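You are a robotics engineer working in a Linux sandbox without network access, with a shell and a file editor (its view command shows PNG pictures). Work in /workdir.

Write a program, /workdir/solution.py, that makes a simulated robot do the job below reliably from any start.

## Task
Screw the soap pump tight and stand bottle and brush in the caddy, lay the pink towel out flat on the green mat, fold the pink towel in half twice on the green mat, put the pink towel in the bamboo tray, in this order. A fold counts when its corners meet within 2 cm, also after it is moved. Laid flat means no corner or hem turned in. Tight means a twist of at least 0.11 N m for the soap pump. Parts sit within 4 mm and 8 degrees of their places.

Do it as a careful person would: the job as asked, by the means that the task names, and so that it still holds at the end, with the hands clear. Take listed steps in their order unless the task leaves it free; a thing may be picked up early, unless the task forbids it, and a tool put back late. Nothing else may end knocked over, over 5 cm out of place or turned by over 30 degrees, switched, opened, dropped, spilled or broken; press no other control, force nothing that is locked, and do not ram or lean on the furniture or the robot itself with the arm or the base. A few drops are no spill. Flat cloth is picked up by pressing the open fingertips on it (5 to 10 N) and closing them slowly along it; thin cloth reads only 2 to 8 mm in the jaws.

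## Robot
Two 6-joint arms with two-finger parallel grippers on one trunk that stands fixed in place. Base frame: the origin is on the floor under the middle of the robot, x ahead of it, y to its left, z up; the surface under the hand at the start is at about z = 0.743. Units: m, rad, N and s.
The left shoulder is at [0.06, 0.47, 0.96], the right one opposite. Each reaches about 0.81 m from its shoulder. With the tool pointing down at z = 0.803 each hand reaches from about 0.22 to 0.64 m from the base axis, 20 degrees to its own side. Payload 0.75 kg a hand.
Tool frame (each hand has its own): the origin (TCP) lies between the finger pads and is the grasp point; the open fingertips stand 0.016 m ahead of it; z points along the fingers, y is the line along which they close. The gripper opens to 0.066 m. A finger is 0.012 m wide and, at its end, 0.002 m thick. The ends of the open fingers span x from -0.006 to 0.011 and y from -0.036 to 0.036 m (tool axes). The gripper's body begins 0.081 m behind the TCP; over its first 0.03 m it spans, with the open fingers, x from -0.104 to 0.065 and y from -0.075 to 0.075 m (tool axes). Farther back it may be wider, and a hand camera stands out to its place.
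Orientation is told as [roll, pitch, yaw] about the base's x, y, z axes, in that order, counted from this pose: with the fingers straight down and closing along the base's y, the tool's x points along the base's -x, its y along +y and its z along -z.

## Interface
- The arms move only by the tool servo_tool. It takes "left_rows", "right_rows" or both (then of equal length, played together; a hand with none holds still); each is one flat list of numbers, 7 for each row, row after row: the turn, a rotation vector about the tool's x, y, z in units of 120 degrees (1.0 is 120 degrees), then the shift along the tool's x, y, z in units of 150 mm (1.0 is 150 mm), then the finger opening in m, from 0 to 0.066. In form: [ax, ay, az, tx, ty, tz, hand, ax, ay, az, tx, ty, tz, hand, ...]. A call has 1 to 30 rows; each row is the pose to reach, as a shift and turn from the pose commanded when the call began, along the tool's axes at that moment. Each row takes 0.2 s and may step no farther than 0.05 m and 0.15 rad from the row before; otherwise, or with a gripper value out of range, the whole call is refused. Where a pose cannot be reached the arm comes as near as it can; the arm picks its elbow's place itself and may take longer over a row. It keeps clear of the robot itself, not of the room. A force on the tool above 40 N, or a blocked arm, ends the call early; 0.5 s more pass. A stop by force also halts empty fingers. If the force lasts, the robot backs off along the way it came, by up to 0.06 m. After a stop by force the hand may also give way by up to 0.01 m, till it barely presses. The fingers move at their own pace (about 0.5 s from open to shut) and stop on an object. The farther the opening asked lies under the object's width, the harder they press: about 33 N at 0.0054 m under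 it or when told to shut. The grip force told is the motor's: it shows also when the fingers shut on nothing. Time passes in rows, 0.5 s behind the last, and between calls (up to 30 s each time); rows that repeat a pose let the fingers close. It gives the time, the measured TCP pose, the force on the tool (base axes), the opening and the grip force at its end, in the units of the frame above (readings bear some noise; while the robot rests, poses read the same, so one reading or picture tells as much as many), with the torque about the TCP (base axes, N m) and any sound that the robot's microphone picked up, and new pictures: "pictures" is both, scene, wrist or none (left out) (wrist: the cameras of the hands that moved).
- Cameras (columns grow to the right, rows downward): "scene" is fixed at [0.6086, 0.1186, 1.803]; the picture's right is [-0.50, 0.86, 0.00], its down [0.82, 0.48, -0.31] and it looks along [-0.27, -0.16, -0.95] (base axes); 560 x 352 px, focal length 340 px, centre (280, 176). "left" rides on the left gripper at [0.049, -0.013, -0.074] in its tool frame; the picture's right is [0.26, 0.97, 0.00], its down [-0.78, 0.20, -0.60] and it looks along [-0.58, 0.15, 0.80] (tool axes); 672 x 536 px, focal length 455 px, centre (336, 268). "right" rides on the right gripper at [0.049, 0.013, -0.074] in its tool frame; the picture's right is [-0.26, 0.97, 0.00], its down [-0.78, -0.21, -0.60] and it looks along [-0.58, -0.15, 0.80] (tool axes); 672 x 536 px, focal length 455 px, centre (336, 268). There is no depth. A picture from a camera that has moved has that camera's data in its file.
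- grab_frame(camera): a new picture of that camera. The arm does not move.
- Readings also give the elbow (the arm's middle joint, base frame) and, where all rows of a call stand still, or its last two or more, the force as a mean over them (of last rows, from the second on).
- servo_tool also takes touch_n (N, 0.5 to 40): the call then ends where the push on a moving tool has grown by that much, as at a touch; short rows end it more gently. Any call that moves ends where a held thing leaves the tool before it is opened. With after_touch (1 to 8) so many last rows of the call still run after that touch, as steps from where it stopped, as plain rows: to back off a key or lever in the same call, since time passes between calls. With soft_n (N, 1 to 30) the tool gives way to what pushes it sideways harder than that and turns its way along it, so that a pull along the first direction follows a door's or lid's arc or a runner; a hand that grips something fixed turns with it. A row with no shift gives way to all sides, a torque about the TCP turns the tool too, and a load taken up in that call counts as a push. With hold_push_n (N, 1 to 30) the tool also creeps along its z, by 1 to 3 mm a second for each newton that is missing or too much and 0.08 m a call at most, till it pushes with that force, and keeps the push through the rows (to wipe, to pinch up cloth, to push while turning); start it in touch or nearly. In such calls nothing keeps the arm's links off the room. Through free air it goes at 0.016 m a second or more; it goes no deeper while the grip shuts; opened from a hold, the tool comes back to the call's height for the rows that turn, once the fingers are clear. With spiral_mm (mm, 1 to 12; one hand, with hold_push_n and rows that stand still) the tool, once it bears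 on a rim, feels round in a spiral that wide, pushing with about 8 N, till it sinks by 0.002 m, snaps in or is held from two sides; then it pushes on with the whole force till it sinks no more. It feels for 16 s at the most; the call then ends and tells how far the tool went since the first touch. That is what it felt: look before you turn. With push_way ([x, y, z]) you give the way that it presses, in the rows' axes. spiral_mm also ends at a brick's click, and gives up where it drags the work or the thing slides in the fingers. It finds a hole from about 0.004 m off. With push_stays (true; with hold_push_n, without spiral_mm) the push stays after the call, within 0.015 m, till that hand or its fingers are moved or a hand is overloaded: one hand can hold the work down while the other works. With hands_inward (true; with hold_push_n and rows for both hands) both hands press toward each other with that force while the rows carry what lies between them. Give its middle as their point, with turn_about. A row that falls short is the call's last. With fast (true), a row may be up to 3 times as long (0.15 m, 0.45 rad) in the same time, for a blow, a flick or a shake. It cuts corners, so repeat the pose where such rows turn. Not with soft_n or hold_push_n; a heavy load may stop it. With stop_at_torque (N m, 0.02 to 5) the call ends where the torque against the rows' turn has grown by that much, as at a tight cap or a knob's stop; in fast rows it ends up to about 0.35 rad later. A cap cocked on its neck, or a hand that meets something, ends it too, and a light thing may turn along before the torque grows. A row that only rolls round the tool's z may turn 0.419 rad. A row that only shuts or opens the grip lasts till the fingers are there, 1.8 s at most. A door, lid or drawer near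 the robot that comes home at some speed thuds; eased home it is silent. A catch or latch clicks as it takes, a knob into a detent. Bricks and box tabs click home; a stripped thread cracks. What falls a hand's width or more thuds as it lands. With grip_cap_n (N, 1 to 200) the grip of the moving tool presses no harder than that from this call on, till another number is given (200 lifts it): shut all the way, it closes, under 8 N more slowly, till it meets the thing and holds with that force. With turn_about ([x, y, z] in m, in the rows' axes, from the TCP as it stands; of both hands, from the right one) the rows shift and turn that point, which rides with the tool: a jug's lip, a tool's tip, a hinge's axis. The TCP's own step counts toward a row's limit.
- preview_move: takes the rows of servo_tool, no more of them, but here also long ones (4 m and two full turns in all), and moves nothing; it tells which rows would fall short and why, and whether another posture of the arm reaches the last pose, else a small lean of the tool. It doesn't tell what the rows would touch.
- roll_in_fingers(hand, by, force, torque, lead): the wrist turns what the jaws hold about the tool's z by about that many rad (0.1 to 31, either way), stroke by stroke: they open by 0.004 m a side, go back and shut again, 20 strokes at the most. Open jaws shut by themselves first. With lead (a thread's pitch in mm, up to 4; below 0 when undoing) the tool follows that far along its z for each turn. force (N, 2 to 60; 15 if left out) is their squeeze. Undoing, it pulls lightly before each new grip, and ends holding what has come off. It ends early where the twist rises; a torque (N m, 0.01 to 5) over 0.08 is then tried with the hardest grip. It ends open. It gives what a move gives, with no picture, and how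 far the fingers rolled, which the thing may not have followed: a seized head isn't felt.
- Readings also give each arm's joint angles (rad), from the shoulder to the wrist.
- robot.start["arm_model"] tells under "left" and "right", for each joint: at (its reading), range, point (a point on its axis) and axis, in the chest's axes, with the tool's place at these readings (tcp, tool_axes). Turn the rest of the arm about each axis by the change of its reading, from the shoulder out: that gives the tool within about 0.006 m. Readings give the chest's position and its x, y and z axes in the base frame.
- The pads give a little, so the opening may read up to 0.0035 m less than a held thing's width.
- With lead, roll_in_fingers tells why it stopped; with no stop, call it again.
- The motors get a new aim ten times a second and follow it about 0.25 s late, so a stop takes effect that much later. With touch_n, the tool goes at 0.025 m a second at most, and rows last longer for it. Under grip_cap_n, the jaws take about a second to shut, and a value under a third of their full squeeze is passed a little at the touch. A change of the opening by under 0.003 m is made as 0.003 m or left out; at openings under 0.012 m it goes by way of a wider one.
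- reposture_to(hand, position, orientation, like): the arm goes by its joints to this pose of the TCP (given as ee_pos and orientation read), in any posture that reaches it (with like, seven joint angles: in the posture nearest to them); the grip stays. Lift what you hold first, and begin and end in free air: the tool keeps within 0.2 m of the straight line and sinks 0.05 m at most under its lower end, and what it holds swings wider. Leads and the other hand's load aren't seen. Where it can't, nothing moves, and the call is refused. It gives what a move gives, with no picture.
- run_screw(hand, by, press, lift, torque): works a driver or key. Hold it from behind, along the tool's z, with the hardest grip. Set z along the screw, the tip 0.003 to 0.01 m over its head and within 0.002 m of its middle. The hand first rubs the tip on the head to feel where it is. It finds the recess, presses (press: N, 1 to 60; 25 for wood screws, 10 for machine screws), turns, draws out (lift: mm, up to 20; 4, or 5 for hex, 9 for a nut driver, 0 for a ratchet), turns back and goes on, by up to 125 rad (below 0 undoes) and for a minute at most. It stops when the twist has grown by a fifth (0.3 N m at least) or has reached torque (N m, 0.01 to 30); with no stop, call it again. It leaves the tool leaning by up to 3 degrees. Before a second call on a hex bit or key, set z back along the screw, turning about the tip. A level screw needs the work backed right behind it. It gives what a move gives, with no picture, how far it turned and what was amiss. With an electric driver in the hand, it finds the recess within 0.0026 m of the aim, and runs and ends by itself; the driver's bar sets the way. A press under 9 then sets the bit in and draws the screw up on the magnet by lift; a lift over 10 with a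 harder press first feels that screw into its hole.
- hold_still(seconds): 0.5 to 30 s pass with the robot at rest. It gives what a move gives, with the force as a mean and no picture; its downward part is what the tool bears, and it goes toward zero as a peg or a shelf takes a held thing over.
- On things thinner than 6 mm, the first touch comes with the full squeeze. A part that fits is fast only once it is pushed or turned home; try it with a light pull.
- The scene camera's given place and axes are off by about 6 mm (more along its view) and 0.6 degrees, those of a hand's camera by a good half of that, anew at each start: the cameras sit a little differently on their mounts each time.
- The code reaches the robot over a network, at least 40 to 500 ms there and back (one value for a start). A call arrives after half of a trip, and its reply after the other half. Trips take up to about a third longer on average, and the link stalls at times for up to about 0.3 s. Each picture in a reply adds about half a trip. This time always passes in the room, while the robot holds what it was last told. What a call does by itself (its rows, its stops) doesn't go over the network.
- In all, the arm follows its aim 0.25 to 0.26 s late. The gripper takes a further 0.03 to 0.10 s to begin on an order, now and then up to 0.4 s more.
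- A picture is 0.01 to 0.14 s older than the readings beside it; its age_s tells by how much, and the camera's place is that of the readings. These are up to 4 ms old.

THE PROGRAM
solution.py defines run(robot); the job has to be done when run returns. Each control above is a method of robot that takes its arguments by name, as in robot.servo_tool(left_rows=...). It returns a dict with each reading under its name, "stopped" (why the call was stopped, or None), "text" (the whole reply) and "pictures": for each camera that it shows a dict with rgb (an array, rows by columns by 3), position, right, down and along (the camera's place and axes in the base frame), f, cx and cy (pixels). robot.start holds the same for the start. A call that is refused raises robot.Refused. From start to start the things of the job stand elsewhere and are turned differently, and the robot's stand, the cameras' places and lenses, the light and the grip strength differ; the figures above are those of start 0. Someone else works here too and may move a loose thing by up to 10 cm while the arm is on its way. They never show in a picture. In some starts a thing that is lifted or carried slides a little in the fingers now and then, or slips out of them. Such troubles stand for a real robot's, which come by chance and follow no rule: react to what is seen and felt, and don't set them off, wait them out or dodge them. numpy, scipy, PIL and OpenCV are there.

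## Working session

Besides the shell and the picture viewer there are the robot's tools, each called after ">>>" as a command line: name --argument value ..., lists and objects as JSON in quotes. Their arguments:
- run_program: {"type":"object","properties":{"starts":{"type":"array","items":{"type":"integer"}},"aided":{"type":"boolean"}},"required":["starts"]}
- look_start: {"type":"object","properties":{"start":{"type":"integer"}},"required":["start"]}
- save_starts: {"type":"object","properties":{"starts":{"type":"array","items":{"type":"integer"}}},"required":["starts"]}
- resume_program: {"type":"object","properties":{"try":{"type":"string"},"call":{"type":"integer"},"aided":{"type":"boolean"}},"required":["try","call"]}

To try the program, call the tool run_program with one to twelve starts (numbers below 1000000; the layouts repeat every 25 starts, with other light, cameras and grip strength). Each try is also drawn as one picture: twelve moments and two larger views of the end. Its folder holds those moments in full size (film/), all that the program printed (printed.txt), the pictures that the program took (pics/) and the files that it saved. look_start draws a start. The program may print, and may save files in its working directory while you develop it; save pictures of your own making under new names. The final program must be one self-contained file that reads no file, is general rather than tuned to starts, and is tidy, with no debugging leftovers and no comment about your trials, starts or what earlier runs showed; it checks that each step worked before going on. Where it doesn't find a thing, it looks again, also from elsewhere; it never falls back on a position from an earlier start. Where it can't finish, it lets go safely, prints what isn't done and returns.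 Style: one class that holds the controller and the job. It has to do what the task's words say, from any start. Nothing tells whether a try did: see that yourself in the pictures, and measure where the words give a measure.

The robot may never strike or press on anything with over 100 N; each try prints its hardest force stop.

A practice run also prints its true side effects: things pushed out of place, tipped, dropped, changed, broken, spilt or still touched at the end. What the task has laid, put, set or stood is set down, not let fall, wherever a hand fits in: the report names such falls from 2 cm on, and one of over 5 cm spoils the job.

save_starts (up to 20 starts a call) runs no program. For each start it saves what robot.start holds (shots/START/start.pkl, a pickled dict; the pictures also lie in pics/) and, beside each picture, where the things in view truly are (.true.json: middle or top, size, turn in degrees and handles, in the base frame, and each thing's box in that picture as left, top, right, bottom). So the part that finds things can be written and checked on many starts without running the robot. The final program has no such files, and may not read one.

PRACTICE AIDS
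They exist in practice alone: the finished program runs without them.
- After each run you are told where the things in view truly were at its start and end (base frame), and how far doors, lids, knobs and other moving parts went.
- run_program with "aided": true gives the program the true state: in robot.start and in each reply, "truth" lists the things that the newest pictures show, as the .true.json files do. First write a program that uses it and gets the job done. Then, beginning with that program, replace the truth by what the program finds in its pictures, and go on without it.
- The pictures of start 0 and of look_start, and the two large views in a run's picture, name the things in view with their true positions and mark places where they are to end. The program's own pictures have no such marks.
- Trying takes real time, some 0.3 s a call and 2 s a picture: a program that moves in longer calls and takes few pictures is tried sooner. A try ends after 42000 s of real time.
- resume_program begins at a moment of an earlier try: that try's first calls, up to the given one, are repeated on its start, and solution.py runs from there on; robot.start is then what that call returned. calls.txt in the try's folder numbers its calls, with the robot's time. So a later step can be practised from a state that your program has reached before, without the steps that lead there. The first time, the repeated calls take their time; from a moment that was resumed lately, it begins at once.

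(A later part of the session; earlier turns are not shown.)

```bash
cd /workdir; cat dev/src/a_head.py
```

```text
"""Screws the pump on the soap bottle, fills the caddy, then spreads, folds and stows the towel."""
from contextlib import suppress
from itertools import combinations
from types import SimpleNamespace

import cv2
import numpy as np
from scipy.ndimage import (binary_dilation, binary_fill_holes, gaussian_filter, gaussian_filter1d,
                           gaussian_gradient_magnitude, map_coordinates)
from scipy.optimize import least_squares
from scipy.spatial.transform import Rotation

STEPS = ("screw the soap pump tight", "stand the bottle in the caddy", "stand the brush in the caddy",
         "lay the towel out flat", "fold the towel twice", "put the towel in the tray")
HANDS = ("left", "right")
SIDE = {"left": 1.0, "right": -1.0}
UP = np.array([0.0, 0.0, 1.0])
DOWNWARD = np.diag([-1.0, 1.0, -1.0])
OPEN = 0.066
TIP = 0.0165                # fingertips ahead of the TCP
PAD_X = 0.0025              # middle of the pads along the tool's x
TABLE_Z, MAT_Z = 0.740, 0.743
MAT_HALF = np.array([0.185, 0.26])
TRAY_HALF = np.array([0.145, 0.105])
TOWEL = np.array([0.297, 0.435])
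LAYER = 0.006               # thickness of the towel
CORNERS_MEET = 0.018        # the 2 cm that are allowed, less the cameras' error
INSET = 0.018               # of a grip from the corner of the towel
FINGERTIP = np.array([0.0035, 0.0, TIP])
TIGHT = 0.21                # N m on the wrist: the twist that is asked for, and the joint's own friction
PRESS = 0.005               # aiming this far under a surface presses it with about 7 N
SAFE_Z = 0.94               # above everything on the table
PLATFORM_X, PLATFORM_Z = 0.175, 0.84
BASE_RADIUS = 0.1           # kept free round each shoulder
CELL = 0.002                # of the map of the table
GRID = np.stack(np.meshgrid(np.arange(0.17, 0.87, CELL), np.arange(-0.64, 0.46, CELL), 0.0, indexing="ij"), -1)[:, :, 0]

# Straight edges of a finger as the hand's camera sees them (tool axes, y counted from the pad).
FINGER_EDGES = np.array([[[-1.25, 0.0, 16.5], [-21.7, 5.67, -40.0]],
                         [[-1.25, 0.0, 16.5], [2.8, 0.0, 16.7]],
                         [[8.42, 2.24, 16.9], [16.0, 17.8, -20.0]]]) / 1000
# Joint angles from which a hand's camera sees several edges of the mat.
SURVEY_POSTURES = np.array([[1.0, -0.3, 2.3, 0.0, 0.5, 2.0], [0.3, 0.6, 0.8, 0.9, 1.6, 1.5],
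                            [1.1, -0.3, 2.3, -0.8, 1.0, 0.0], [0.0, 0.5, 1.4, 0.6, 1.9, -1.1],
                            [0.1, -0.7, 2.5, 0.5, 0.7, -2.6]])
PARK_POSTURE = np.array([-0.5, -0.45, 1.95, 0.0, 1.55, 0.0])
# Spots on the mat that suit the arms' reach: for the bottle, for whatever lies, and for small things that stand.
BOTTLE_SPOT, LYING_SPOT, STANDING_SPOT = np.array([[0.31, 0.03, MAT_Z], [0.35, 0.175, MAT_Z], [0.45, 0.11, MAT_Z]])


# ---------------------------------------------------------------- geometry

def turn(vector):
    return cv2.Rodrigues(np.asarray(vector, float))[0]


def turn_of(matrix):
    return Rotation.from_matrix(matrix).as_rotvec()


def turn_between(first, second):
    axis = np.cross(first, second)
    return unit(axis) * np.arctan2(norm(axis), first @ second)


def resampled(rows, count):
    """So many rows in even steps along these, without the first."""
    times = np.linspace(0, len(rows) - 1, count + 1)[1:]
    return np.array([np.interp(times, np.arange(len(rows)), column) for column in rows.T]).T


def about_z(angle):
    c, s = np.cos(angle), np.sin(angle)
    return np.array([[c, -s, 0], [s, c, 0], [0, 0, 1]])


def about_y(angle):
    c, s = np.cos(angle), np.sin(angle)
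    return np.array([[c, 0, s], [0, 1, 0], [-s, 0, c]])


def norm(vector):
    return np.linalg.norm(vector, axis=-1)


def unit(vector):
    return vector / (norm(vector)[..., None] + 1e-12)


def wrap(angle, period=2 * np.pi):
    return (angle + period / 2) % period - period / 2


def heading(vector):
    return np.arctan2(vector[1], vector[0])


def level(angle):
    return np.array([np.cos(angle), np.sin(angle), 0.0])


def at_height(point, z):
    return np.array([point[0], point[1], z])


def tool_axes(yaw, lean=0.0, toward=None):
    """Fingers down and turned by yaw, then swung by lean toward a heading (default: the yaw)."""
    toward = yaw if toward is None else toward
    return turn(lean * level(toward - np.pi / 2)) @ about_z(yaw) @ DOWNWARD


def leanings(yaw, out, most):
    """Tool axes that face along a heading or against it, each after its cost. They lean outward, or along the heading."""
    return [(lean + 20 * flip + 0.1 * k, tool_axes(yaw + flip * np.pi, np.radians(lean), toward))
            for lean in range(0, most, 4) for flip in (0, 1) for k, toward in enumerate((out, yaw, yaw + np.pi))]


def arm_links(model, chest):
    """Link lengths and joint senses of an arm, from the robot's own description."""
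    points, axes, angles = np.array(model["point"]), np.array(model["axis"]), np.array(model["at"])
    upper, fore, hand = points[3] - points[1], points[5] - points[3], model["tcp"] - points[5]
    sense = np.sign([axes[0, 2], 1, 1, axes[4] @ fore, 1, axes[6] @ hand])
    bend = np.arctan2(upper @ level(angles[0] * sense[0]), upper[2]) - angles[1]
    return SimpleNamespace(shoulder=points[1] + chest, upper=norm(upper), bend=bend, fore=norm(fore),
                           hand=norm(hand), sense=sense, limits=np.delete(model["range"], 2, 0))


def arm_points(links, joints):
    """Elbow, wrist, TCP and tool axes at these joint angles."""
    a = joints * links.sense
    waist = about_z(a[0])
    elbow = links.shoulder + links.upper * (waist @ about_y(a[1] + links.bend))[:, 2]
    forearm = waist @ about_y(a[1] + a[2])
    wrist = elbow + links.fore * forearm[:, 2]
    axes = forearm @ about_z(a[3]) @ about_y(a[4]) @ about_z(a[5])
    return elbow, wrist, wrist + links.hand * axes[:, 2], axes


def forward(links, joints):
    return arm_points(links, joints)[2:]


def inverse(links, position, axes, near, margin=0.0):
    """The joint angles nearest to `near` that give this pose; None where there are none."""
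    reach = position - links.hand * axes[:, 2] - links.shoulder
    radius, span = np.hypot(reach[0], reach[1]), norm(reach)
    cosine = (links.upper ** 2 + span ** 2 - links.fore ** 2) / (2 * links.upper * span)
    if abs(cosine) > 1:
        return None
    upper = np.arctan2(radius, reach[2]) - np.arccos(cosine)
    fore = np.arctan2(radius - links.upper * np.sin(upper), reach[2] - links.upper * np.cos(upper))
    rest = (about_z(heading(reach)) @ about_y(fore)).T @ axes
    options = []
    for flip in (1, -1):
        roll = np.arctan2(flip * rest[1, 2], flip * rest[0, 2])
        pitch = flip * np.arccos(np.clip(rest[2, 2], -1, 1))
        spin = heading(((about_z(roll) @ about_y(pitch)).T @ rest)[:, 0])
        joints = links.sense * [heading(reach), upper - links.bend, fore - upper + links.bend, roll, pitch, spin]
        if np.all(joints > links.limits[:, 0] + margin) and np.all(joints < links.limits[:, 1] - margin):
            options.append(joints)
    return min(options, key=lambda joints: norm(joints - near), default=None)


def sag_and_friction(links, joints):
    """How far each soft joint hangs from its command, and half the width of its friction band."""
    elbow, wrist, tcp, _ = arm_points(links, joints)
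    out = level(joints[0] * links.sense[0])
    r_elbow, r_wrist, r_tcp = ((point - links.shoulder) @ out for point in (elbow, wrist, tcp))
    on_shoulder = 7.6 * r_elbow + 7.6 * r_wrist + 3.9 * r_tcp
    on_elbow = 7.6 * (r_wrist - r_elbow) + 3.9 * (r_tcp - r_elbow)
    sag = np.array([0, 3.4 * on_shoulder, 1.5 * on_elbow, 0, 0, 0])
    band = np.array([3, 3 + 2.2 * abs(on_shoulder), 5 + 2 * abs(on_elbow), 4, 6, 4])
    return sag / 1000, band / 1000


# ---------------------------------------------------------------- pictures

def project(view, points):
    local = (points - view.position) @ view.axes
    return local[..., :2] / np.maximum(local[..., 2:], 1e-3) * view.f + view.centre


def rays(view, pixels):
    flat = (np.asarray(pixels, float) - view.centre) / view.f
    return np.concatenate([flat, np.ones(flat.shape[:-1] + (1,))], -1) @ view.axes.T


def on_plane(view, pixels, z):
    ray = rays(view, pixels)
    return view.position + ray * ((z - view.position[2]) / np.minimum(ray[..., 2:], -1e-3))


def shifted(view, change):
    """The view with its camera moved and turned by a small change (base axes)."""
    return SimpleNamespace(**{**vars(view), "position": view.position + change[:3],
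                              "axes": turn(change[3:6]) @ view.axes})


def sample(image, pixels):
    where = [pixels[..., 1], pixels[..., 0]]
    if image.ndim == 2:
        return map_coordinates(image, where, order=1, mode="nearest")
    return np.stack([map_coordinates(plane, where, order=1, mode="nearest") for plane in np.moveaxis(image, 2, 0)], -1)


def within(image, pixels, border=2):
    return np.all((pixels >= border) & (pixels <= np.array(image.shape[1::-1]) - 1 - border), axis=-1)


def colours(rgb, white=1.0, blur=0.8):
    """Brightness, redness and blueness (both as logarithms against green) of a picture."""
    image = (cv2.GaussianBlur(rgb.astype(np.float32), (0, 0), blur) + 2) / np.float32(white)
    return image[..., 1], np.log(image[..., 0] / image[..., 1]), np.log(image[..., 2] / image[..., 1])


def opened(mask, size):
    return cv2.morphologyEx(mask.astype(np.uint8), cv2.MORPH_OPEN, np.ones((size, size), np.uint8))


def blobs(mask, least):
    """The connected parts of a mask with at least so many pixels, the largest first."""
    count, labels, stats, _ = cv2.connectedComponentsWithStats(mask.astype(np.uint8))
    order = sorted(range(1, count), key=lambda k: -stats[k, cv2.CC_STAT_AREA])
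    return [labels == k for k in order if stats[k, cv2.CC_STAT_AREA] >= least]


def outline(mask):
    contours = cv2.findContours(mask.astype(np.uint8), cv2.RETR_EXTERNAL, cv2.CHAIN_APPROX_NONE)[0]
    return max(contours, key=len)[:, 0].astype(float)


def peak_places(profiles):
    """For each row, where its highest value lies, to a fraction of a sample."""
    best = np.clip(np.argmax(profiles, 1), 1, profiles.shape[1] - 2)
    before, top, after = (profiles[np.arange(len(best)), best + k] for k in (-1, 0, 1))
    return best + np.clip(0.5 * (before - after) / np.minimum(before - 2 * top + after, -1e-9), -1, 1)


def table_colour(views):
    """Roughly how the bare table looks to a camera: it is the brightest large thing where the table is."""
    seen = []
    for view in views:
        pixels = project(view, GRID[::5, ::5] + TABLE_Z * UP)
        seen.append(sample(view.rgb.astype(np.float32), pixels[within(view.rgb, pixels)]))
    seen = np.vstack(seen)
    return np.median(seen[seen[:, 1] >= np.percentile(seen[:, 1], 80)], 0)


def green_mask(rgb, white):
    bright, red, blue = colours(rgb, white, 1.0)
    return opened((red + blue < -0.22) & (red < -0.08) & (red > -0.52) & (blue < 0) & (bright > 0.16), 5)


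def mat_border(rgb, white, reach):
    """Pixels on the border between the green mat and the table, and the table's colour there."""
    image = cv2.GaussianBlur(rgb.astype(np.float32), (0, 0), 1.0) + 2
    steps = np.linspace(-reach, reach, 21)
    pixels, table = [np.zeros((0, 2))], [np.zeros((0, 3))]
    for part in blobs(green_mask(rgb, white), 1500):
        border = gaussian_filter1d(outline(part), 3, axis=0, mode="wrap")
        normal = unit(np.roll(border, -3, 0) - np.roll(border, 3, 0))[::5, ::-1] * [-1, 1]
        lines = border[::5, None] + normal[:, None] * steps[:, None]
        seen = sample(image, lines)
        inner, outer = seen[:, :3, 0].mean(1), seen[:, -4:].mean(1)
        good = within(rgb, lines).all(1) & (outer[:, 0] > 1.6 * inner) & (np.ptp(np.log(outer / white), axis=1) < 0.2)
        place = (peak_places(np.gradient(seen[..., 0], axis=1)) - 10) * reach / 10
        pixels.append((border[::5] + normal * place[:, None])[good])
        table.append(outer[good])
    return np.vstack(pixels), np.vstack(table)


def mat_corners(mat):
    flat = np.array([[-1, -1], [1, -1], [1, 1], [-1, 1]]) * MAT_HALF @ about_z(mat[2])[:2, :2].T + mat[:2]
    return np.c_[flat, np.full(4, MAT_Z)]


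def border_misfit(view, pixels, mat):
    """Distance in pixels from each border pixel to the nearest edge of the mat."""
    corners = mat_corners(mat) - view.position
    planes = np.cross(corners, np.roll(corners, -1, 0))
    misfit = rays(view, pixels) @ (planes / norm((planes @ view.axes)[:, :2])[:, None]).T * view.f
    return misfit[np.arange(len(misfit)), np.argmin(np.abs(misfit), 1)]


def finger_edges(opening):
    edges = FINGER_EDGES + [0, opening / 2, 0]
    return np.vstack([edges, edges * [1, -1, 1]])


def fit_mount(camera, image):
    """Corrects a hand camera's place in the tool frame from the open fingers' outline in a picture."""
    edges, change = finger_edges(OPEN), np.zeros(6)
    which = np.repeat(np.arange(6), [40, 8, 40] * 2)
    along = np.concatenate([np.linspace(0.1, 1, 40), np.linspace(0.3, 1.6, 8), np.linspace(0.1, 1, 40)] * 2)
    points = edges[which, 0] + (edges[which, 1] - edges[which, 0]) * along[:, None]
    inside = np.array([[0.004, sign * (OPEN / 2 + 0.003), -0.005] for sign in np.repeat([1, -1], 3)])

    def lines(view):
        ends = project(view, edges)
        normal = unit(ends[:, 1] - ends[:, 0])[:, ::-1] * [-1, 1]
        return ends[:, 0], normal * np.sign(np.sum((ends[:, 0] - project(view, inside)) * normal, 1))[:, None]

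    for reach in (50, 20, 6, 3):
        view = shifted(camera, change)
        steps = np.arange(-reach, reach + 0.1, 0.5)
        start, normal = project(view, points), lines(view)[1][which]
        across = start[:, None] + normal[:, None] * steps[:, None]
        seen = sample(image, across)
        rise = np.gradient(np.log(seen + 10) if reach > 6 else seen, axis=1)
        good = within(image, start, 8) & (seen[:, -1] > 1.3 * seen.min(1))
        found = start + normal * (peak_places(rise) * 0.5 - reach)[:, None]

        def misfit(x):
            origin, outward = lines(shifted(camera, x))
            distance = np.sum((found - origin[which]) * outward[which], 1)
            return np.r_[distance[good], x / ([0.006] * 3 + [0.008] * 3)]

        change = least_squares(misfit, change, loss="soft_l1" if reach > 6 else "cauchy",
                               f_scale=max(reach / 20, 0.5), x_scale=0.002).x
    return shifted(camera, change)
```

```bash
cd /workdir; cat dev/src/b_things.py dev/src/c_cloth.py
```

```text
# ---------------------------------------------------------------- the small things in pictures

def lathed(*rings, middle=(0.0, 0.0)):
    """Points of a convex round body, from rings of (radius, height) in millimetres."""
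    around = np.array([level(angle) for angle in np.linspace(0, 2 * np.pi, 24, endpoint=False)])
    return np.vstack([radius * around + [*middle, height] for radius, height in rings]) / 1000


def rounded_box(half_x, half_y, radius, bottom, top, x=0.0):
    return np.vstack([lathed((radius, bottom), (radius, top), middle=(x + i * (half_x - radius), k * (half_y - radius)))
                      for i in (-1, 1) for k in (-1, 1)])


def black(bright, red, blue):
    neutral = (np.abs(red) < 0.14) & (np.abs(red + blue - 0.04) < 0.2)
    return [neutral & (bright < limit) for limit in (0.3, 0.4, 0.5, 0.62, 0.76, 0.92)]


def slate(bright, red, blue):
    neutral = (np.abs(red) < 0.16) & (np.abs(red + blue - 0.06) < 0.18)
    return [neutral & (bright * np.exp(4 * (red - blue)) < limit) for limit in (0.36, 0.45, 0.55, 0.66, 0.78, 0.92)]


def amber(bright, red, blue):
    return [(red - blue > 2 * limit) & (red > limit) & (blue < -0.03) & (bright < 0.9) for limit in (0.13, 0.2, 0.28)]


def wooden(bright, red, blue):
    return [(red - blue > limit) & (red > 0.08) & (red < 0.34) & (red + blue < 0) & (bright > 0.45) for limit in (0.3, 0.42)]


def bamboo(bright, red, blue):
    return [(red - blue > limit) & (red > 0.05) & (red + blue < 0.05) & (bright > 0.15) for limit in (0.3, 0.42, 0.54)]


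def resting(height, tilt, roll, count, period=2 * np.pi):
    """The poses in which a thing can rest on the table, turned in so many steps."""
    return [(height * UP, about_z(period * k / count) @ about_y(tilt) @ about_z(roll)) for k in range(count)]


def shape_of(name, parts, masks, contrast, poses, columns, width=0.0, bulk=(), holes=(), cover=(), waist=()):
    """A thing as convex parts, with how its colour stands out, and the poses in which it rests (and may fall).

    Columns (middle, radius) enclose it; bulk is more of it in other colours; cover may hide the parts.
    While it lies, it is gripped at its waist (place along its axis, width)."""
    return SimpleNamespace(name=name, parts=parts, masks=masks, contrast=contrast, poses=poses, columns=columns,
                           width=width, bulk=list(bulk), holes=holes, cover=list(cover), waist=waist,
                           middle=np.vstack(parts).mean(0))


FOOT, LABEL = lathed((25, 0), (25, 35)), lathed((26.5, 33), (26.5, 70))
SHOULDER = lathed((25, 69), (25, 78), (22.8, 85.5), (17.2, 90.5), (12, 94))
BOTTLE = shape_of("soap bottle", [SHOULDER, lathed((10, 90), (10, 108))], amber, [0.8, -1, -0.2],
                  [resting(0, 0, 0, 1), resting(0.025, np.pi / 2, 0, 30)],
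                  [([0, 0, 0.025], 0.026), ([0, 0, 0.068], 0.026), ([0, 0, 0.096], 0.013)], 0.049,
                  [lathed((26, 0), (26, 85), (12, 108))], waist=(0.055, 0.049))
DISPENSER = shape_of("soap bottle with its pump", [SHOULDER], amber, BOTTLE.contrast, BOTTLE.poses,
                     BOTTLE.columns + [([0, 0, 0.112], 0.028)], 0.031, BOTTLE.bulk + [lathed((17, 90), (17, 140))],
                     cover=[lathed((17, 93), (17, 116), (11, 138))], waist=(0.06, 0.049))
BRUSH = shape_of("brush", [lathed((18.5, 22), (18.5, 34)), lathed((8, 36), (13.5, 48), (15, 56), (13.4, 62), (7, 66))],
                 wooden, [1, 0, -1], [resting(0, 0, 0, 1), resting(0.019, np.pi / 2, 0, 24)],
                 [([0, 0, 0.018], 0.02), ([0, 0, 0.047], 0.02)], 0.029, [lathed((20, 0), (20, 34))], waist=(0.028, 0.037))
PUMP = shape_of("soap pump", [lathed((15.7, 0), (15.7, 17), (13.5, 21)), lathed((4.5, 20), (4.5, 36)),
                              lathed((9.7, 33.7), (9.7, 42.8)), rounded_box(13.4, 3, 1, 36.8, 41.8, 13.4)],
                black, [0, -1, 0], [resting(0, 0, 0, 12) + resting(0.0195, 1.79, 1.32, 18) + resting(0.0195, 1.79, -1.32, 18)],
                [([0, 0, 0.012], 0.02), ([0.012, 0, 0.035], 0.016)], 0.031, waist=(0.012, 0.031))
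ROUND_PUMP = shape_of("pump without its nozzle", PUMP.parts[:-1], black, PUMP.contrast, [], [])
CADDY = shape_of("caddy", [rounded_box(68, 34, 12, 0, 34)], slate, [-2.2, 0, 1.2], [resting(0, 0, 0, 15, np.pi)],
                 [([x, 0, -0.004], 0.04) for x in (-0.036, 0, 0.036)],
                 holes=[lathed((26, 33.5), middle=(30, 0)), lathed((20, 33.5), middle=(-36, 0))])
IN_HOLE = [lathed((26.5, 30), (26.5, 93), (17, 102), (17, 124), (11, 146), middle=(30, 0))]
FILLED = shape_of("caddy with the bottle", CADDY.parts, slate, CADDY.contrast, [resting(0, 0, 0, 30)],
                  CADDY.columns + [([0.03, 0, 0.12], 0.028)], bulk=IN_HOLE, holes=CADDY.holes[1:], cover=IN_HOLE)
TRAY = shape_of("tray", [rounded_box(145, 105, 4, 0, 22)], bamboo, [1, 0, -1], [resting(0, 0, 0, 36, np.pi)], [])
SHAPES = {shape.name: shape for shape in (CADDY, FILLED, BOTTLE, DISPENSER, BRUSH, PUMP, TRAY)}
HOLES = {DISPENSER.name: np.array([0.030, 0, 0.034]), BRUSH.name: np.array([-0.036, 0, 0.034])}
NECK = np.array([0, 0, 0.108])
SCREWED = np.array([0, 0, 0.096])   # the pump's lower rim over the bottle's foot
COLLAR_GRIP = 0.0215        # of the TCP over the pump's lower rim
# How far a fit may stray from a pose (shift and turn): seen from afar, from close by, and in the fingers.
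ON_TABLE = np.array([0.008, 0.008, 0.0008, 0.003, 0.003, 0.2])
CLOSE_BY = np.array([0.008, 0.008, 0.004, 0.003, 0.003, 0.1])
IN_HAND = np.array([0.003, 0.003, 0.003, 0.006, 0.006, 0.06])


def placed(pose, points):
    return pose[0] + points @ pose[1].T


def in_frame(frame, pose):
    return (pose[0] - frame[0]) @ frame[1], frame[1].T @ pose[1]


def compose(frame, pose):
    return placed(frame, pose[0]), frame[1] @ pose[1]


def alike(first, second, distance, angle):
    return norm(first[0] - second[0]) < distance and norm(turn_of(first[1].T @ second[1])) < angle


def stands(pose):
    return pose[1][2, 2] > 0.7


def standing_spot(shape):
    return BOTTLE_SPOT if shape.masks is amber else STANDING_SPOT


def lying_height(shape):
    return shape.poses[-1][-1][0][2]


def parts_in_view(shape, pose):
    """The parts that show in a thing's own colour, and those that cover them. A lying bottle shows its foot too."""
    if shape.masks is amber and not stands(pose):
        return shape.parts + [FOOT], shape.cover + [LABEL]
    return shape.parts, shape.cover


def gripper_points(opening):
    """Points on the fingers, the body and the camera of a gripper (tool axes)."""
    fingers = [[x, side * (opening / 2 + y), TIP - h] for h in np.arange(0, 0.095, 0.012) for side in (1, -1)
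               for x in (-0.003 - 0.37 * h, 0.009 + 0.2 * h) for y in (0, 0.002 + 0.42 * h)]
    body = [[x, y, z] for x in np.linspace(-0.104, 0.065, 8) for y in np.linspace(-0.075, 0.075, 7) for z in (-0.081, -0.13)]
    return np.array(fingers + body + [[x, y, -0.062] for x in (0.04, 0.065) for y in (-0.03, 0, 0.03)])


def hulls(view, parts):
    """For each convex part, the points that make its outline in a picture, and their pixels."""
    for part in parts:
        pixels = project(view, part).astype(np.float32)
        order = cv2.convexHull(pixels, returnPoints=False)[:, 0]
        yield part[order], pixels[order]


def silhouette(view, parts):
    mask = np.zeros(view.rgb.shape[:2], np.uint8)
    for _, pixels in hulls(view, parts):
        cv2.fillConvexPoly(mask, np.int32(np.clip(pixels, -2000, 2000) * 8), 1, shift=3)
    return mask > 0


def contour(view, parts):
    """Points along the outline of a body, and the outward direction of each in the picture."""
    shapes, points, normals = list(hulls(view, parts)), [], []
    for corners, pixels in shapes:
        corners, pixels = np.vstack([corners, corners[:1]]), np.vstack([pixels, pixels[:1]])
        steps = np.diff(pixels, axis=0)
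        marks = np.r_[0, np.cumsum(norm(steps))]
        along = np.arange(0.5, marks[-1], max(2.5, marks[-1] / 120))
        edge = np.searchsorted(marks, along) - 1
        spots = corners[edge] + (corners[edge + 1] - corners[edge]) * ((along - marks[edge]) / norm(steps)[edge])[:, None]
        outward = unit(steps[edge])[:, ::-1] * [1, -1]
        free = [all(cv2.pointPolygonTest(hull, tuple(pixel), False) < 0 for _, hull in shapes)
                for pixel in project(view, spots) + 2 * outward]
        points.append(spots[free])
        normals.append(outward[free])
    return np.vstack(points), np.vstack(normals)


def fit_outline(view, shape, pose, spread, hidden=False, reach=0.008):
    """Moves a shape's pose until its outline lies on the edges in a picture.

    Returns the pose and the share of the visible outline that met an edge."""
    image = np.log(cv2.GaussianBlur(view.rgb.astype(np.float32), (0, 0), 0.8) + 8) @ np.float32(shape.contrast)
    parts, cover = parts_in_view(shape, pose)
    hidden = (finger_mask(view) | hidden | silhouette(view, [placed(pose, part) for part in cover])).astype(np.float32)
    centre, axes, change = placed(pose, shape.middle), pose[1], np.zeros(6)

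    def moved(x):
        turned = turn(x[3:]) @ axes
        return centre + x[:3] - turned @ shape.middle, turned

    for reach in np.maximum(np.array([reach, reach / 2, 0.002, 0.001]) * view.f / norm(centre - view.position), 2):
        groups = [parts] + [[hole] for hole in shape.holes]
        points, normals = map(np.vstack, zip(*(contour(view, [placed(pose, part) for part in group]) for group in groups)))
        pixels, steps = project(view, points), np.arange(-reach - 1, reach + 1.1, 0.5)
        across = pixels[:, None] + normals[:, None] * steps[:, None]
        fall = -(np.gradient(sample(image, across), axis=1) * (sample(hidden, across) == 0))[:, 1:-1]
        visible = within(image, pixels, 4) & (sample(hidden, pixels) == 0)
        good = visible & (fall.max(1) > 0.015)
        found = pixels + normals * (steps[1] + 0.5 * peak_places(fall))[:, None]
        local = (points - pose[0]) @ pose[1]

        def misfit(x):
            return np.sum((project(view, placed(moved(x), local)) - found) * normals, 1)[good]

        def robust(x):
            values = 3 * misfit(x) / reach
            return np.r_[5 * x / spread, np.sign(values) * reach / 3 * np.sqrt(np.log1p(values ** 2))]

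        change = least_squares(robust, change, x_scale=spread, max_nfev=12).x
        pose = moved(change)
    return pose, np.sum(np.abs(misfit(change)) < reach) / max(visible.sum(), 0.3 * len(points))


def ground_height(mat, point):
    return MAT_Z if np.all(np.abs(((point - at_height(mat, 0)) @ about_z(mat[2]))[:2]) < MAT_HALF) else TABLE_Z


def centroid(mask):
    moments = cv2.moments(mask.view(np.uint8), True)
    return np.array([moments["m10"], moments["m01"]]) / max(moments["m00"], 1)


def showing(view, shape, pose):
    """The pixels in which a thing shows its own colour."""
    mask = np.zeros(view.rgb.shape[:2], bool)
    parts = [(placed(pose, part), own) for group, own in zip(parts_in_view(shape, pose), (True, False)) for part in group]
    for part, own in sorted(parts, key=lambda part: -norm(part[0].mean(0) - view.position)):
        mask[silhouette(view, [part])] = own
    return mask


def match_blob(view, shape, poses, blob, visible, mat):
    """These resting poses, moved so that a thing's silhouette lies on a blob, each after its overlap with it."""
    pixel, area, options = centroid(blob), np.count_nonzero(blob), []
    middle = np.vstack(parts_in_view(shape, poses[0])[0]).mean(0)
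    for origin, axes in poses:
        height = placed((origin, axes), middle)[2]
        height += ground_height(mat, on_plane(view, pixel, TABLE_Z + height))
        spot = on_plane(view, pixel, height)
        drawn = showing(view, shape, (spot - axes @ middle, axes)) & visible
        on_table = 0.2 < spot[0] < 0.84 and (-0.6 if shape is TRAY else -0.27) < spot[1] < 0.62
        if not (on_table and 0.4 < np.count_nonzero(drawn) / area < 2.5):
            break
        pose = on_plane(view, 2 * pixel - centroid(drawn), height) - axes @ middle, axes
        drawn = showing(view, shape, pose) & visible
        options.append((np.count_nonzero(drawn & blob) / np.count_nonzero(drawn | blob), pose))
    return options


def best_matches(matches, least):
    """The four matches that overlap most, among those that differ from each other."""
    chosen = []
    for overlap, pose in sorted(matches, key=lambda match: -match[0]):
        if overlap > least and len(chosen) < 4 and not any(alike(pose, other, 0.004, 0.4) for _, other in chosen):
            chosen.append((overlap, pose))
    return chosen


def find(view, shape, mat, hidden=False, fallen=False):
    """The pose of a thing that rests on the table in a picture, or None. The label parts a fallen bottle's colour."""
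    visible, options = ~(finger_mask(view) | hidden), []
    bright, red, blue = colours(view.rgb, view.white, 0.7)
    for poses in shape.poses[:1 + fallen]:
        parted, matches = shape.masks is amber and not stands(poses[0]), []
        for mask in shape.masks(bright, red, blue):
            found = map(silhouette_of, blobs(opened(mask & visible, 3 if view.name == "scene" else 5), 25)[:12])
            found = [blob for blob in found if shape.masks is not amber or np.median(red[blob]) > 0.3]
            joined = (np.any(pieces, 0) for count in (2, 3) for pieces in combinations(found[:4], count))
            for blob in joined if parted else found:
                matches += match_blob(view, shape, poses, blob, visible, mat)
        options += best_matches(matches, 0.45 if parted else 0.55)
    if shape is CADDY:
        options += [(overlap, (pose[0], pose[1] @ about_z(np.pi))) for overlap, pose in options]
    fits = [(overlap, *fit_outline(view, shape, pose, ON_TABLE, hidden)) for overlap, pose in options]
    _, pose, quality = max(fits, key=lambda fit: fit[0] + 2 * fit[2], default=(0, None, 0))
    find.fits = fits  #dev
    return pose if quality > 0.6 else None


def silhouette_of(blob):
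    return cv2.fillPoly(np.zeros(blob.shape, np.uint8), [np.int32(outline(blob))], 1) > 0


def facing_nozzle(view, foot):
    """The axes of an upright pump, from where the colour of its head reaches out beyond its round parts."""
    foot = fit_outline(view, ROUND_PUMP, (foot, np.eye(3)), CLOSE_BY / 2, reach=0.004)[0][0]
    bright, red, blue = colours(view.rgb, view.white)
    image = np.dstack([np.log(bright), 4 * red, 4 * blue])
    difference = image - np.median(sample(image, project(view, foot + lathed((5, 42.8)))), 0)
    body = silhouette(view, [foot + part * [1.13, 1.13, 1] for part in ROUND_PUMP.parts + [lathed((15.7, -4), (15.7, 0))]])
    likeness = np.clip(0.6 - norm(np.maximum(difference, [0, -9, -9])), -0.1, 0.3) * ~(finger_mask(view) | body)
    frames = [about_z(angle) for angle in np.radians(np.arange(0, 360, 8))]
    scores = [likeness[silhouette(view, [placed((foot, axes), PUMP.parts[-1])])].sum() for axes in frames]
    return frames[np.argmax(gaussian_filter1d(scores, 1.0, mode="wrap"))]


# ---------------------------------------------------------------- the towel in pictures

def finger_mask(view):
    """The part of a hand camera's picture that its own fingers hide."""
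    mask = np.zeros(view.rgb.shape[:2], np.uint8)
    if view.name != "scene":
        for edges in finger_edges(view.opening).reshape(2, 3, 2, 3):
            ends = project(view.mount, edges)
            far = ends[:, 0] + 2000 * unit(ends[:, 1] - ends[:, 0])
            cv2.fillConvexPoly(mask, cv2.convexHull(np.int32([ends[0, 0], ends[2, 0], far[0], far[2]])), 1)
    return cv2.dilate(mask, np.ones((13, 13), np.uint8)) > 0


def pink_mask(view):
    bright, red, blue = colours(view.rgb, view.white)
    pink = (red > 0.12) & (red + blue > 0.14) & (blue > -0.12) & (bright * np.expm1(red) > 0.05)
    return (opened(pink, 3) > 0) & ~finger_mask(view)


def cloth_map(views, z):
    """Two maps of the table: where the towel is, and where it surely is not. Later views overrule earlier ones."""
    cloth, bare = np.zeros((2,) + GRID.shape[:2], bool)
    for view in views:
        pixels = project(view, GRID + z * UP)
        pink = pink_mask(view)
        bright = colours(view.rgb, view.white)[0]
        clear = ((green_mask(view.rgb, view.white) > 0) | (bright > 0.5)) & ~finger_mask(view)
        known = cv2.morphologyEx((clear | pink).astype(np.uint8), cv2.MORPH_CLOSE, np.ones((7, 7), np.uint8))
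        known = within(pink, pixels) & (sample(known.astype(np.float32), pixels) > 0.99)
        pink = sample(pink.astype(np.float32), pixels) > 0.5
        cloth, bare = np.where(known, pink, cloth), np.where(known, ~pink, bare)
    parts = blobs(cloth, 150)
    if not parts:
        raise RuntimeError("the towel is not in view")
    return binary_fill_holes(parts[0]), bare


def cloth_tip(cloth, direction, near=None):
    """The point of the cloth that lies farthest in a direction, and the way from it into the cloth."""
    points = GRID[cloth]
    if near is not None:
        points = points[norm(points[:, :2] - near[:2]) < 0.06]
    if len(points) < 50:
        raise RuntimeError("the towel's corner is not in view")
    for _ in range(2):
        tip = points[np.argsort(points @ direction)[-3:]].mean(0)
        direction = unit(tip - points[norm(points - tip) < 0.035].mean(0))
        points = points[norm(points - tip) < 0.05]
    return tip, -direction


def edge_strength(view, start, direction, z):
    """How clearly an edge runs across the cloth from a point, about in a direction."""
    image = np.log(cv2.GaussianBlur(view.rgb.sum(2, dtype=np.float32), (0, 0), 0.6) + 10)
    inside = cv2.erode(pink_mask(view).astype(np.uint8), np.ones((5, 5), np.uint8)).astype(np.float32)
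    best = 0.0
    for angle in heading(direction) + np.radians(np.arange(-14, 15)):
        pixels = project(view, at_height(start, z) + np.arange(0.015, 0.06, 0.002)[:, None, None] * level(angle)
                         + np.arange(-0.008, 0.0081, 0.002)[:, None] * level(angle + np.pi / 2))
        bends = np.diff(sample(image, pixels), 2) * sample(inside, pixels).min(1, keepdims=True)
        best = max(best, np.abs(np.median(bends, 0)).max())
    return best


def top_flap(view, middle):
    """Of a towel laid down by two opposite corners: the side on which the upper flap's tip lies, and that tip.

    The upper flap's edge runs on across the lower one from the notch between the two tips."""
    cloth = cloth_map([view], MAT_Z + LAYER)[0]
    tips = {hand: cloth_tip(cloth & (SIDE[hand] * (GRID[..., 1] - middle) > 0), level(np.pi - 0.35 * SIDE[hand]))[0]
            for hand in HANDS}
    rim = GRID[tuple(np.int32(outline(cloth)).T[::-1])]
    span = tips["left"] - tips["right"]
    share, depth = (rim - tips["right"]) @ span / (span @ span), (rim - tips["right"]) @ np.cross(unit(span), UP)
    notch = rim[np.argmax(np.where((share > 0.2) & (share < 0.8) & (depth < 0.11), depth, -1))]
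    hand = max(HANDS, key=lambda hand: edge_strength(view, notch, notch - tips[hand], MAT_Z + LAYER))
    return hand, tips[hand]


def sheet_of(cloth):
    """The smallest rectangle round the cloth: its pose and size, and the cloth's own corners in it."""
    points = GRID[cloth] + MAT_Z * UP
    axes = about_z(wrap(np.radians(cv2.minAreaRect(np.float32(points[:, :2]))[2]), np.pi / 2))
    local = points @ axes
    low, high = np.percentile(local, [0.5, 99.5], axis=0)
    corners = {(i, k): points[np.argsort(local @ [i, k, 0])[-3:]].mean(0) for i in (-1, 1) for k in (-1, 1)}
    return SimpleNamespace(middle=axes @ (low + high) / 2, axes=axes, size=(high - low)[:2] / 0.99 + CELL,
                           corners=corners, points=points, area=len(points) * CELL ** 2)


def corner_angle(sheet, corner):
    """The angle between the cloth's two edges at a corner."""
    distance = norm(sheet.points - sheet.corners[corner])
    return np.sum((distance > 0.04) & (distance < 0.08)) * CELL ** 2 / ((0.08 ** 2 - 0.04 ** 2) / 2)


def has_open_edge(sheet, side):
    """Whether a whole long edge with two free corners lies within reach on the near (-1) or far (1) side."""
    length = norm(sheet.corners[side, 1] - sheet.corners[side, -1])
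    return (sheet.area > 0.58 * TOWEL.prod() and abs(length - TOWEL[1] + 0.015) < 0.035
            and all(1.25 < corner_angle(sheet, (side, k)) < 2.0 and sheet.corners[side, k][0] > 0.22 for k in (-1, 1)))


def lies_flat(sheet):
    """Whether the cloth shows the towel's full size, with four sharp corners."""
    gaps = [norm(corner - sheet.middle - sheet.axes @ [i * TOWEL[0] / 2, k * TOWEL[1] / 2, 0])
            for (i, k), corner in sheet.corners.items()]
    return sheet.area > 0.975 * TOWEL.prod() and max(gaps) < 0.016


def stack_corner(view, guess, ways):
    """Near a guess, between hems that face two ways: the corner of the top layer, and that of all layers together.

    Seen from the top layer outward, its hem is the first place where the picture darkens sharply."""
    steps = np.arange(-0.08, 0.06, 0.0005)
    pixels = project(view, guess + steps[:, None, None] * ways[0] + steps[:, None] * ways[1])
    shade = np.log(sample(view.rgb.sum(2, dtype=np.float32), pixels) + 10)
    bare = sample(pink_mask(view).astype(np.float32), pixels) < 0.5
    if bare[40:70, 40:70].mean() > 0.3 or bare[-30:, -30:].mean() < 0.7:
        raise RuntimeError("the towel's corner is not where it should be")
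    hems = []
    for shade, bare in ((shade.T, bare.T), (shade, bare)):
        fall = np.maximum(-gaussian_filter(shade, (3, 1.3), order=(0, 1)), 0)
        sharp = fall - (np.roll(fall, 5, 1) + np.roll(fall, -5, 1)) / 2 > 0.016
        last = np.argmax(bare & (steps > -0.05), 1)
        hems.append(steps[[np.minimum(np.argmax((sharp | bare) & (steps > -0.05), 1) + 2, last), last]])
    corners = np.full((2, 2), -0.025)
    for k in (0, 1) * 3:
        along = steps - corners[0, 1 - k]
        for layer, band in enumerate((np.abs(along + 0.015) < 0.01, np.abs(along + 0.024) < 0.012)):
            places, reach = hems[k][layer, band], along[band]
            half = len(places) // 2
            slant = np.median((places[-half:] - places[:half]) / (reach[-half:] - reach[:half]))
            corners[layer, k] = np.clip(np.median(places - np.clip(slant, -0.2, 0.2) * reach), -0.04, 0.055)
    return guess + corners[0] @ ways, guess + corners.max(0) @ ways


def corner_spread(view, top, outer, ways):
    """The greatest distance between the top layer's corner and those that stand out from under it."""
    steps = np.arange(-0.035, 0.015, 0.0005)
    points = outer + steps[:, None, None] * ways[0] + steps[:, None] * ways[1]
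    points = points[sample(pink_mask(view).astype(np.float32), project(view, points)) > 0.5]
    tips = np.array([top] + [points[np.argsort(points @ (level(angle)[:2] @ ways))[-5:]].mean(0)
                             for angle in np.radians([20, 45, 70])])
    return norm(tips[:, None] - tips).max()


def creased_share(view, corner, ways):
    """How much of the top of the folded towel, inward from a corner, shows a hem or a sharp crease."""
    steps = np.arange(0.02, 0.1, 0.001)
    pixels = project(view, corner - steps[:, None, None] * ways[0] - steps[:, None] * ways[1])
    shade = np.log(sample(view.rgb.sum(2, dtype=np.float32), pixels) + 10)
    hidden = (sample(finger_mask(view).astype(np.float32), pixels) > 0) | ~within(view.rgb, pixels)
    return np.mean((gaussian_gradient_magnitude(shade, 1) > 0.02) & ~binary_dilation(hidden, iterations=4))


def lowest_ray(view):
    """The line of sight to the lowest point of the hanging towel."""
    parts = blobs(pink_mask(view), 500)
    if not parts:
        raise RuntimeError("the towel slipped from the fingers")
    ray = unit(rays(view, outline(parts[0])))
    return view.position, unit(ray[np.argsort(ray[:, 2])[:8]].mean(0))


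def hanging_middle(view, tip, way, height):
    """The hanging towel's tip, shifted across a way of approach toward the middle of the cloth within a height over it."""
    ray = rays(view, np.argwhere(pink_mask(view))[::7, ::-1])
    offsets = view.position + ray * ((tip - view.position) @ way / (ray @ way))[:, None] - tip
    across = np.cross(way, UP)
    aside = np.r_[0, offsets[(offsets[:, 2] < height) & (norm(offsets) < 0.07)] @ across]
    return tip + np.clip(aside.mean(), -0.016, 0.016) * across


def meeting_point(lines, weights):
    """The point nearest to several lines, each given as (origin, direction)."""
    across = [weight * (np.eye(3) - np.outer(way, way)) for (_, way), weight in zip(lines, weights)]
    return np.linalg.solve(sum(across), sum(matrix @ origin for matrix, (origin, _) in zip(across, lines)))
```

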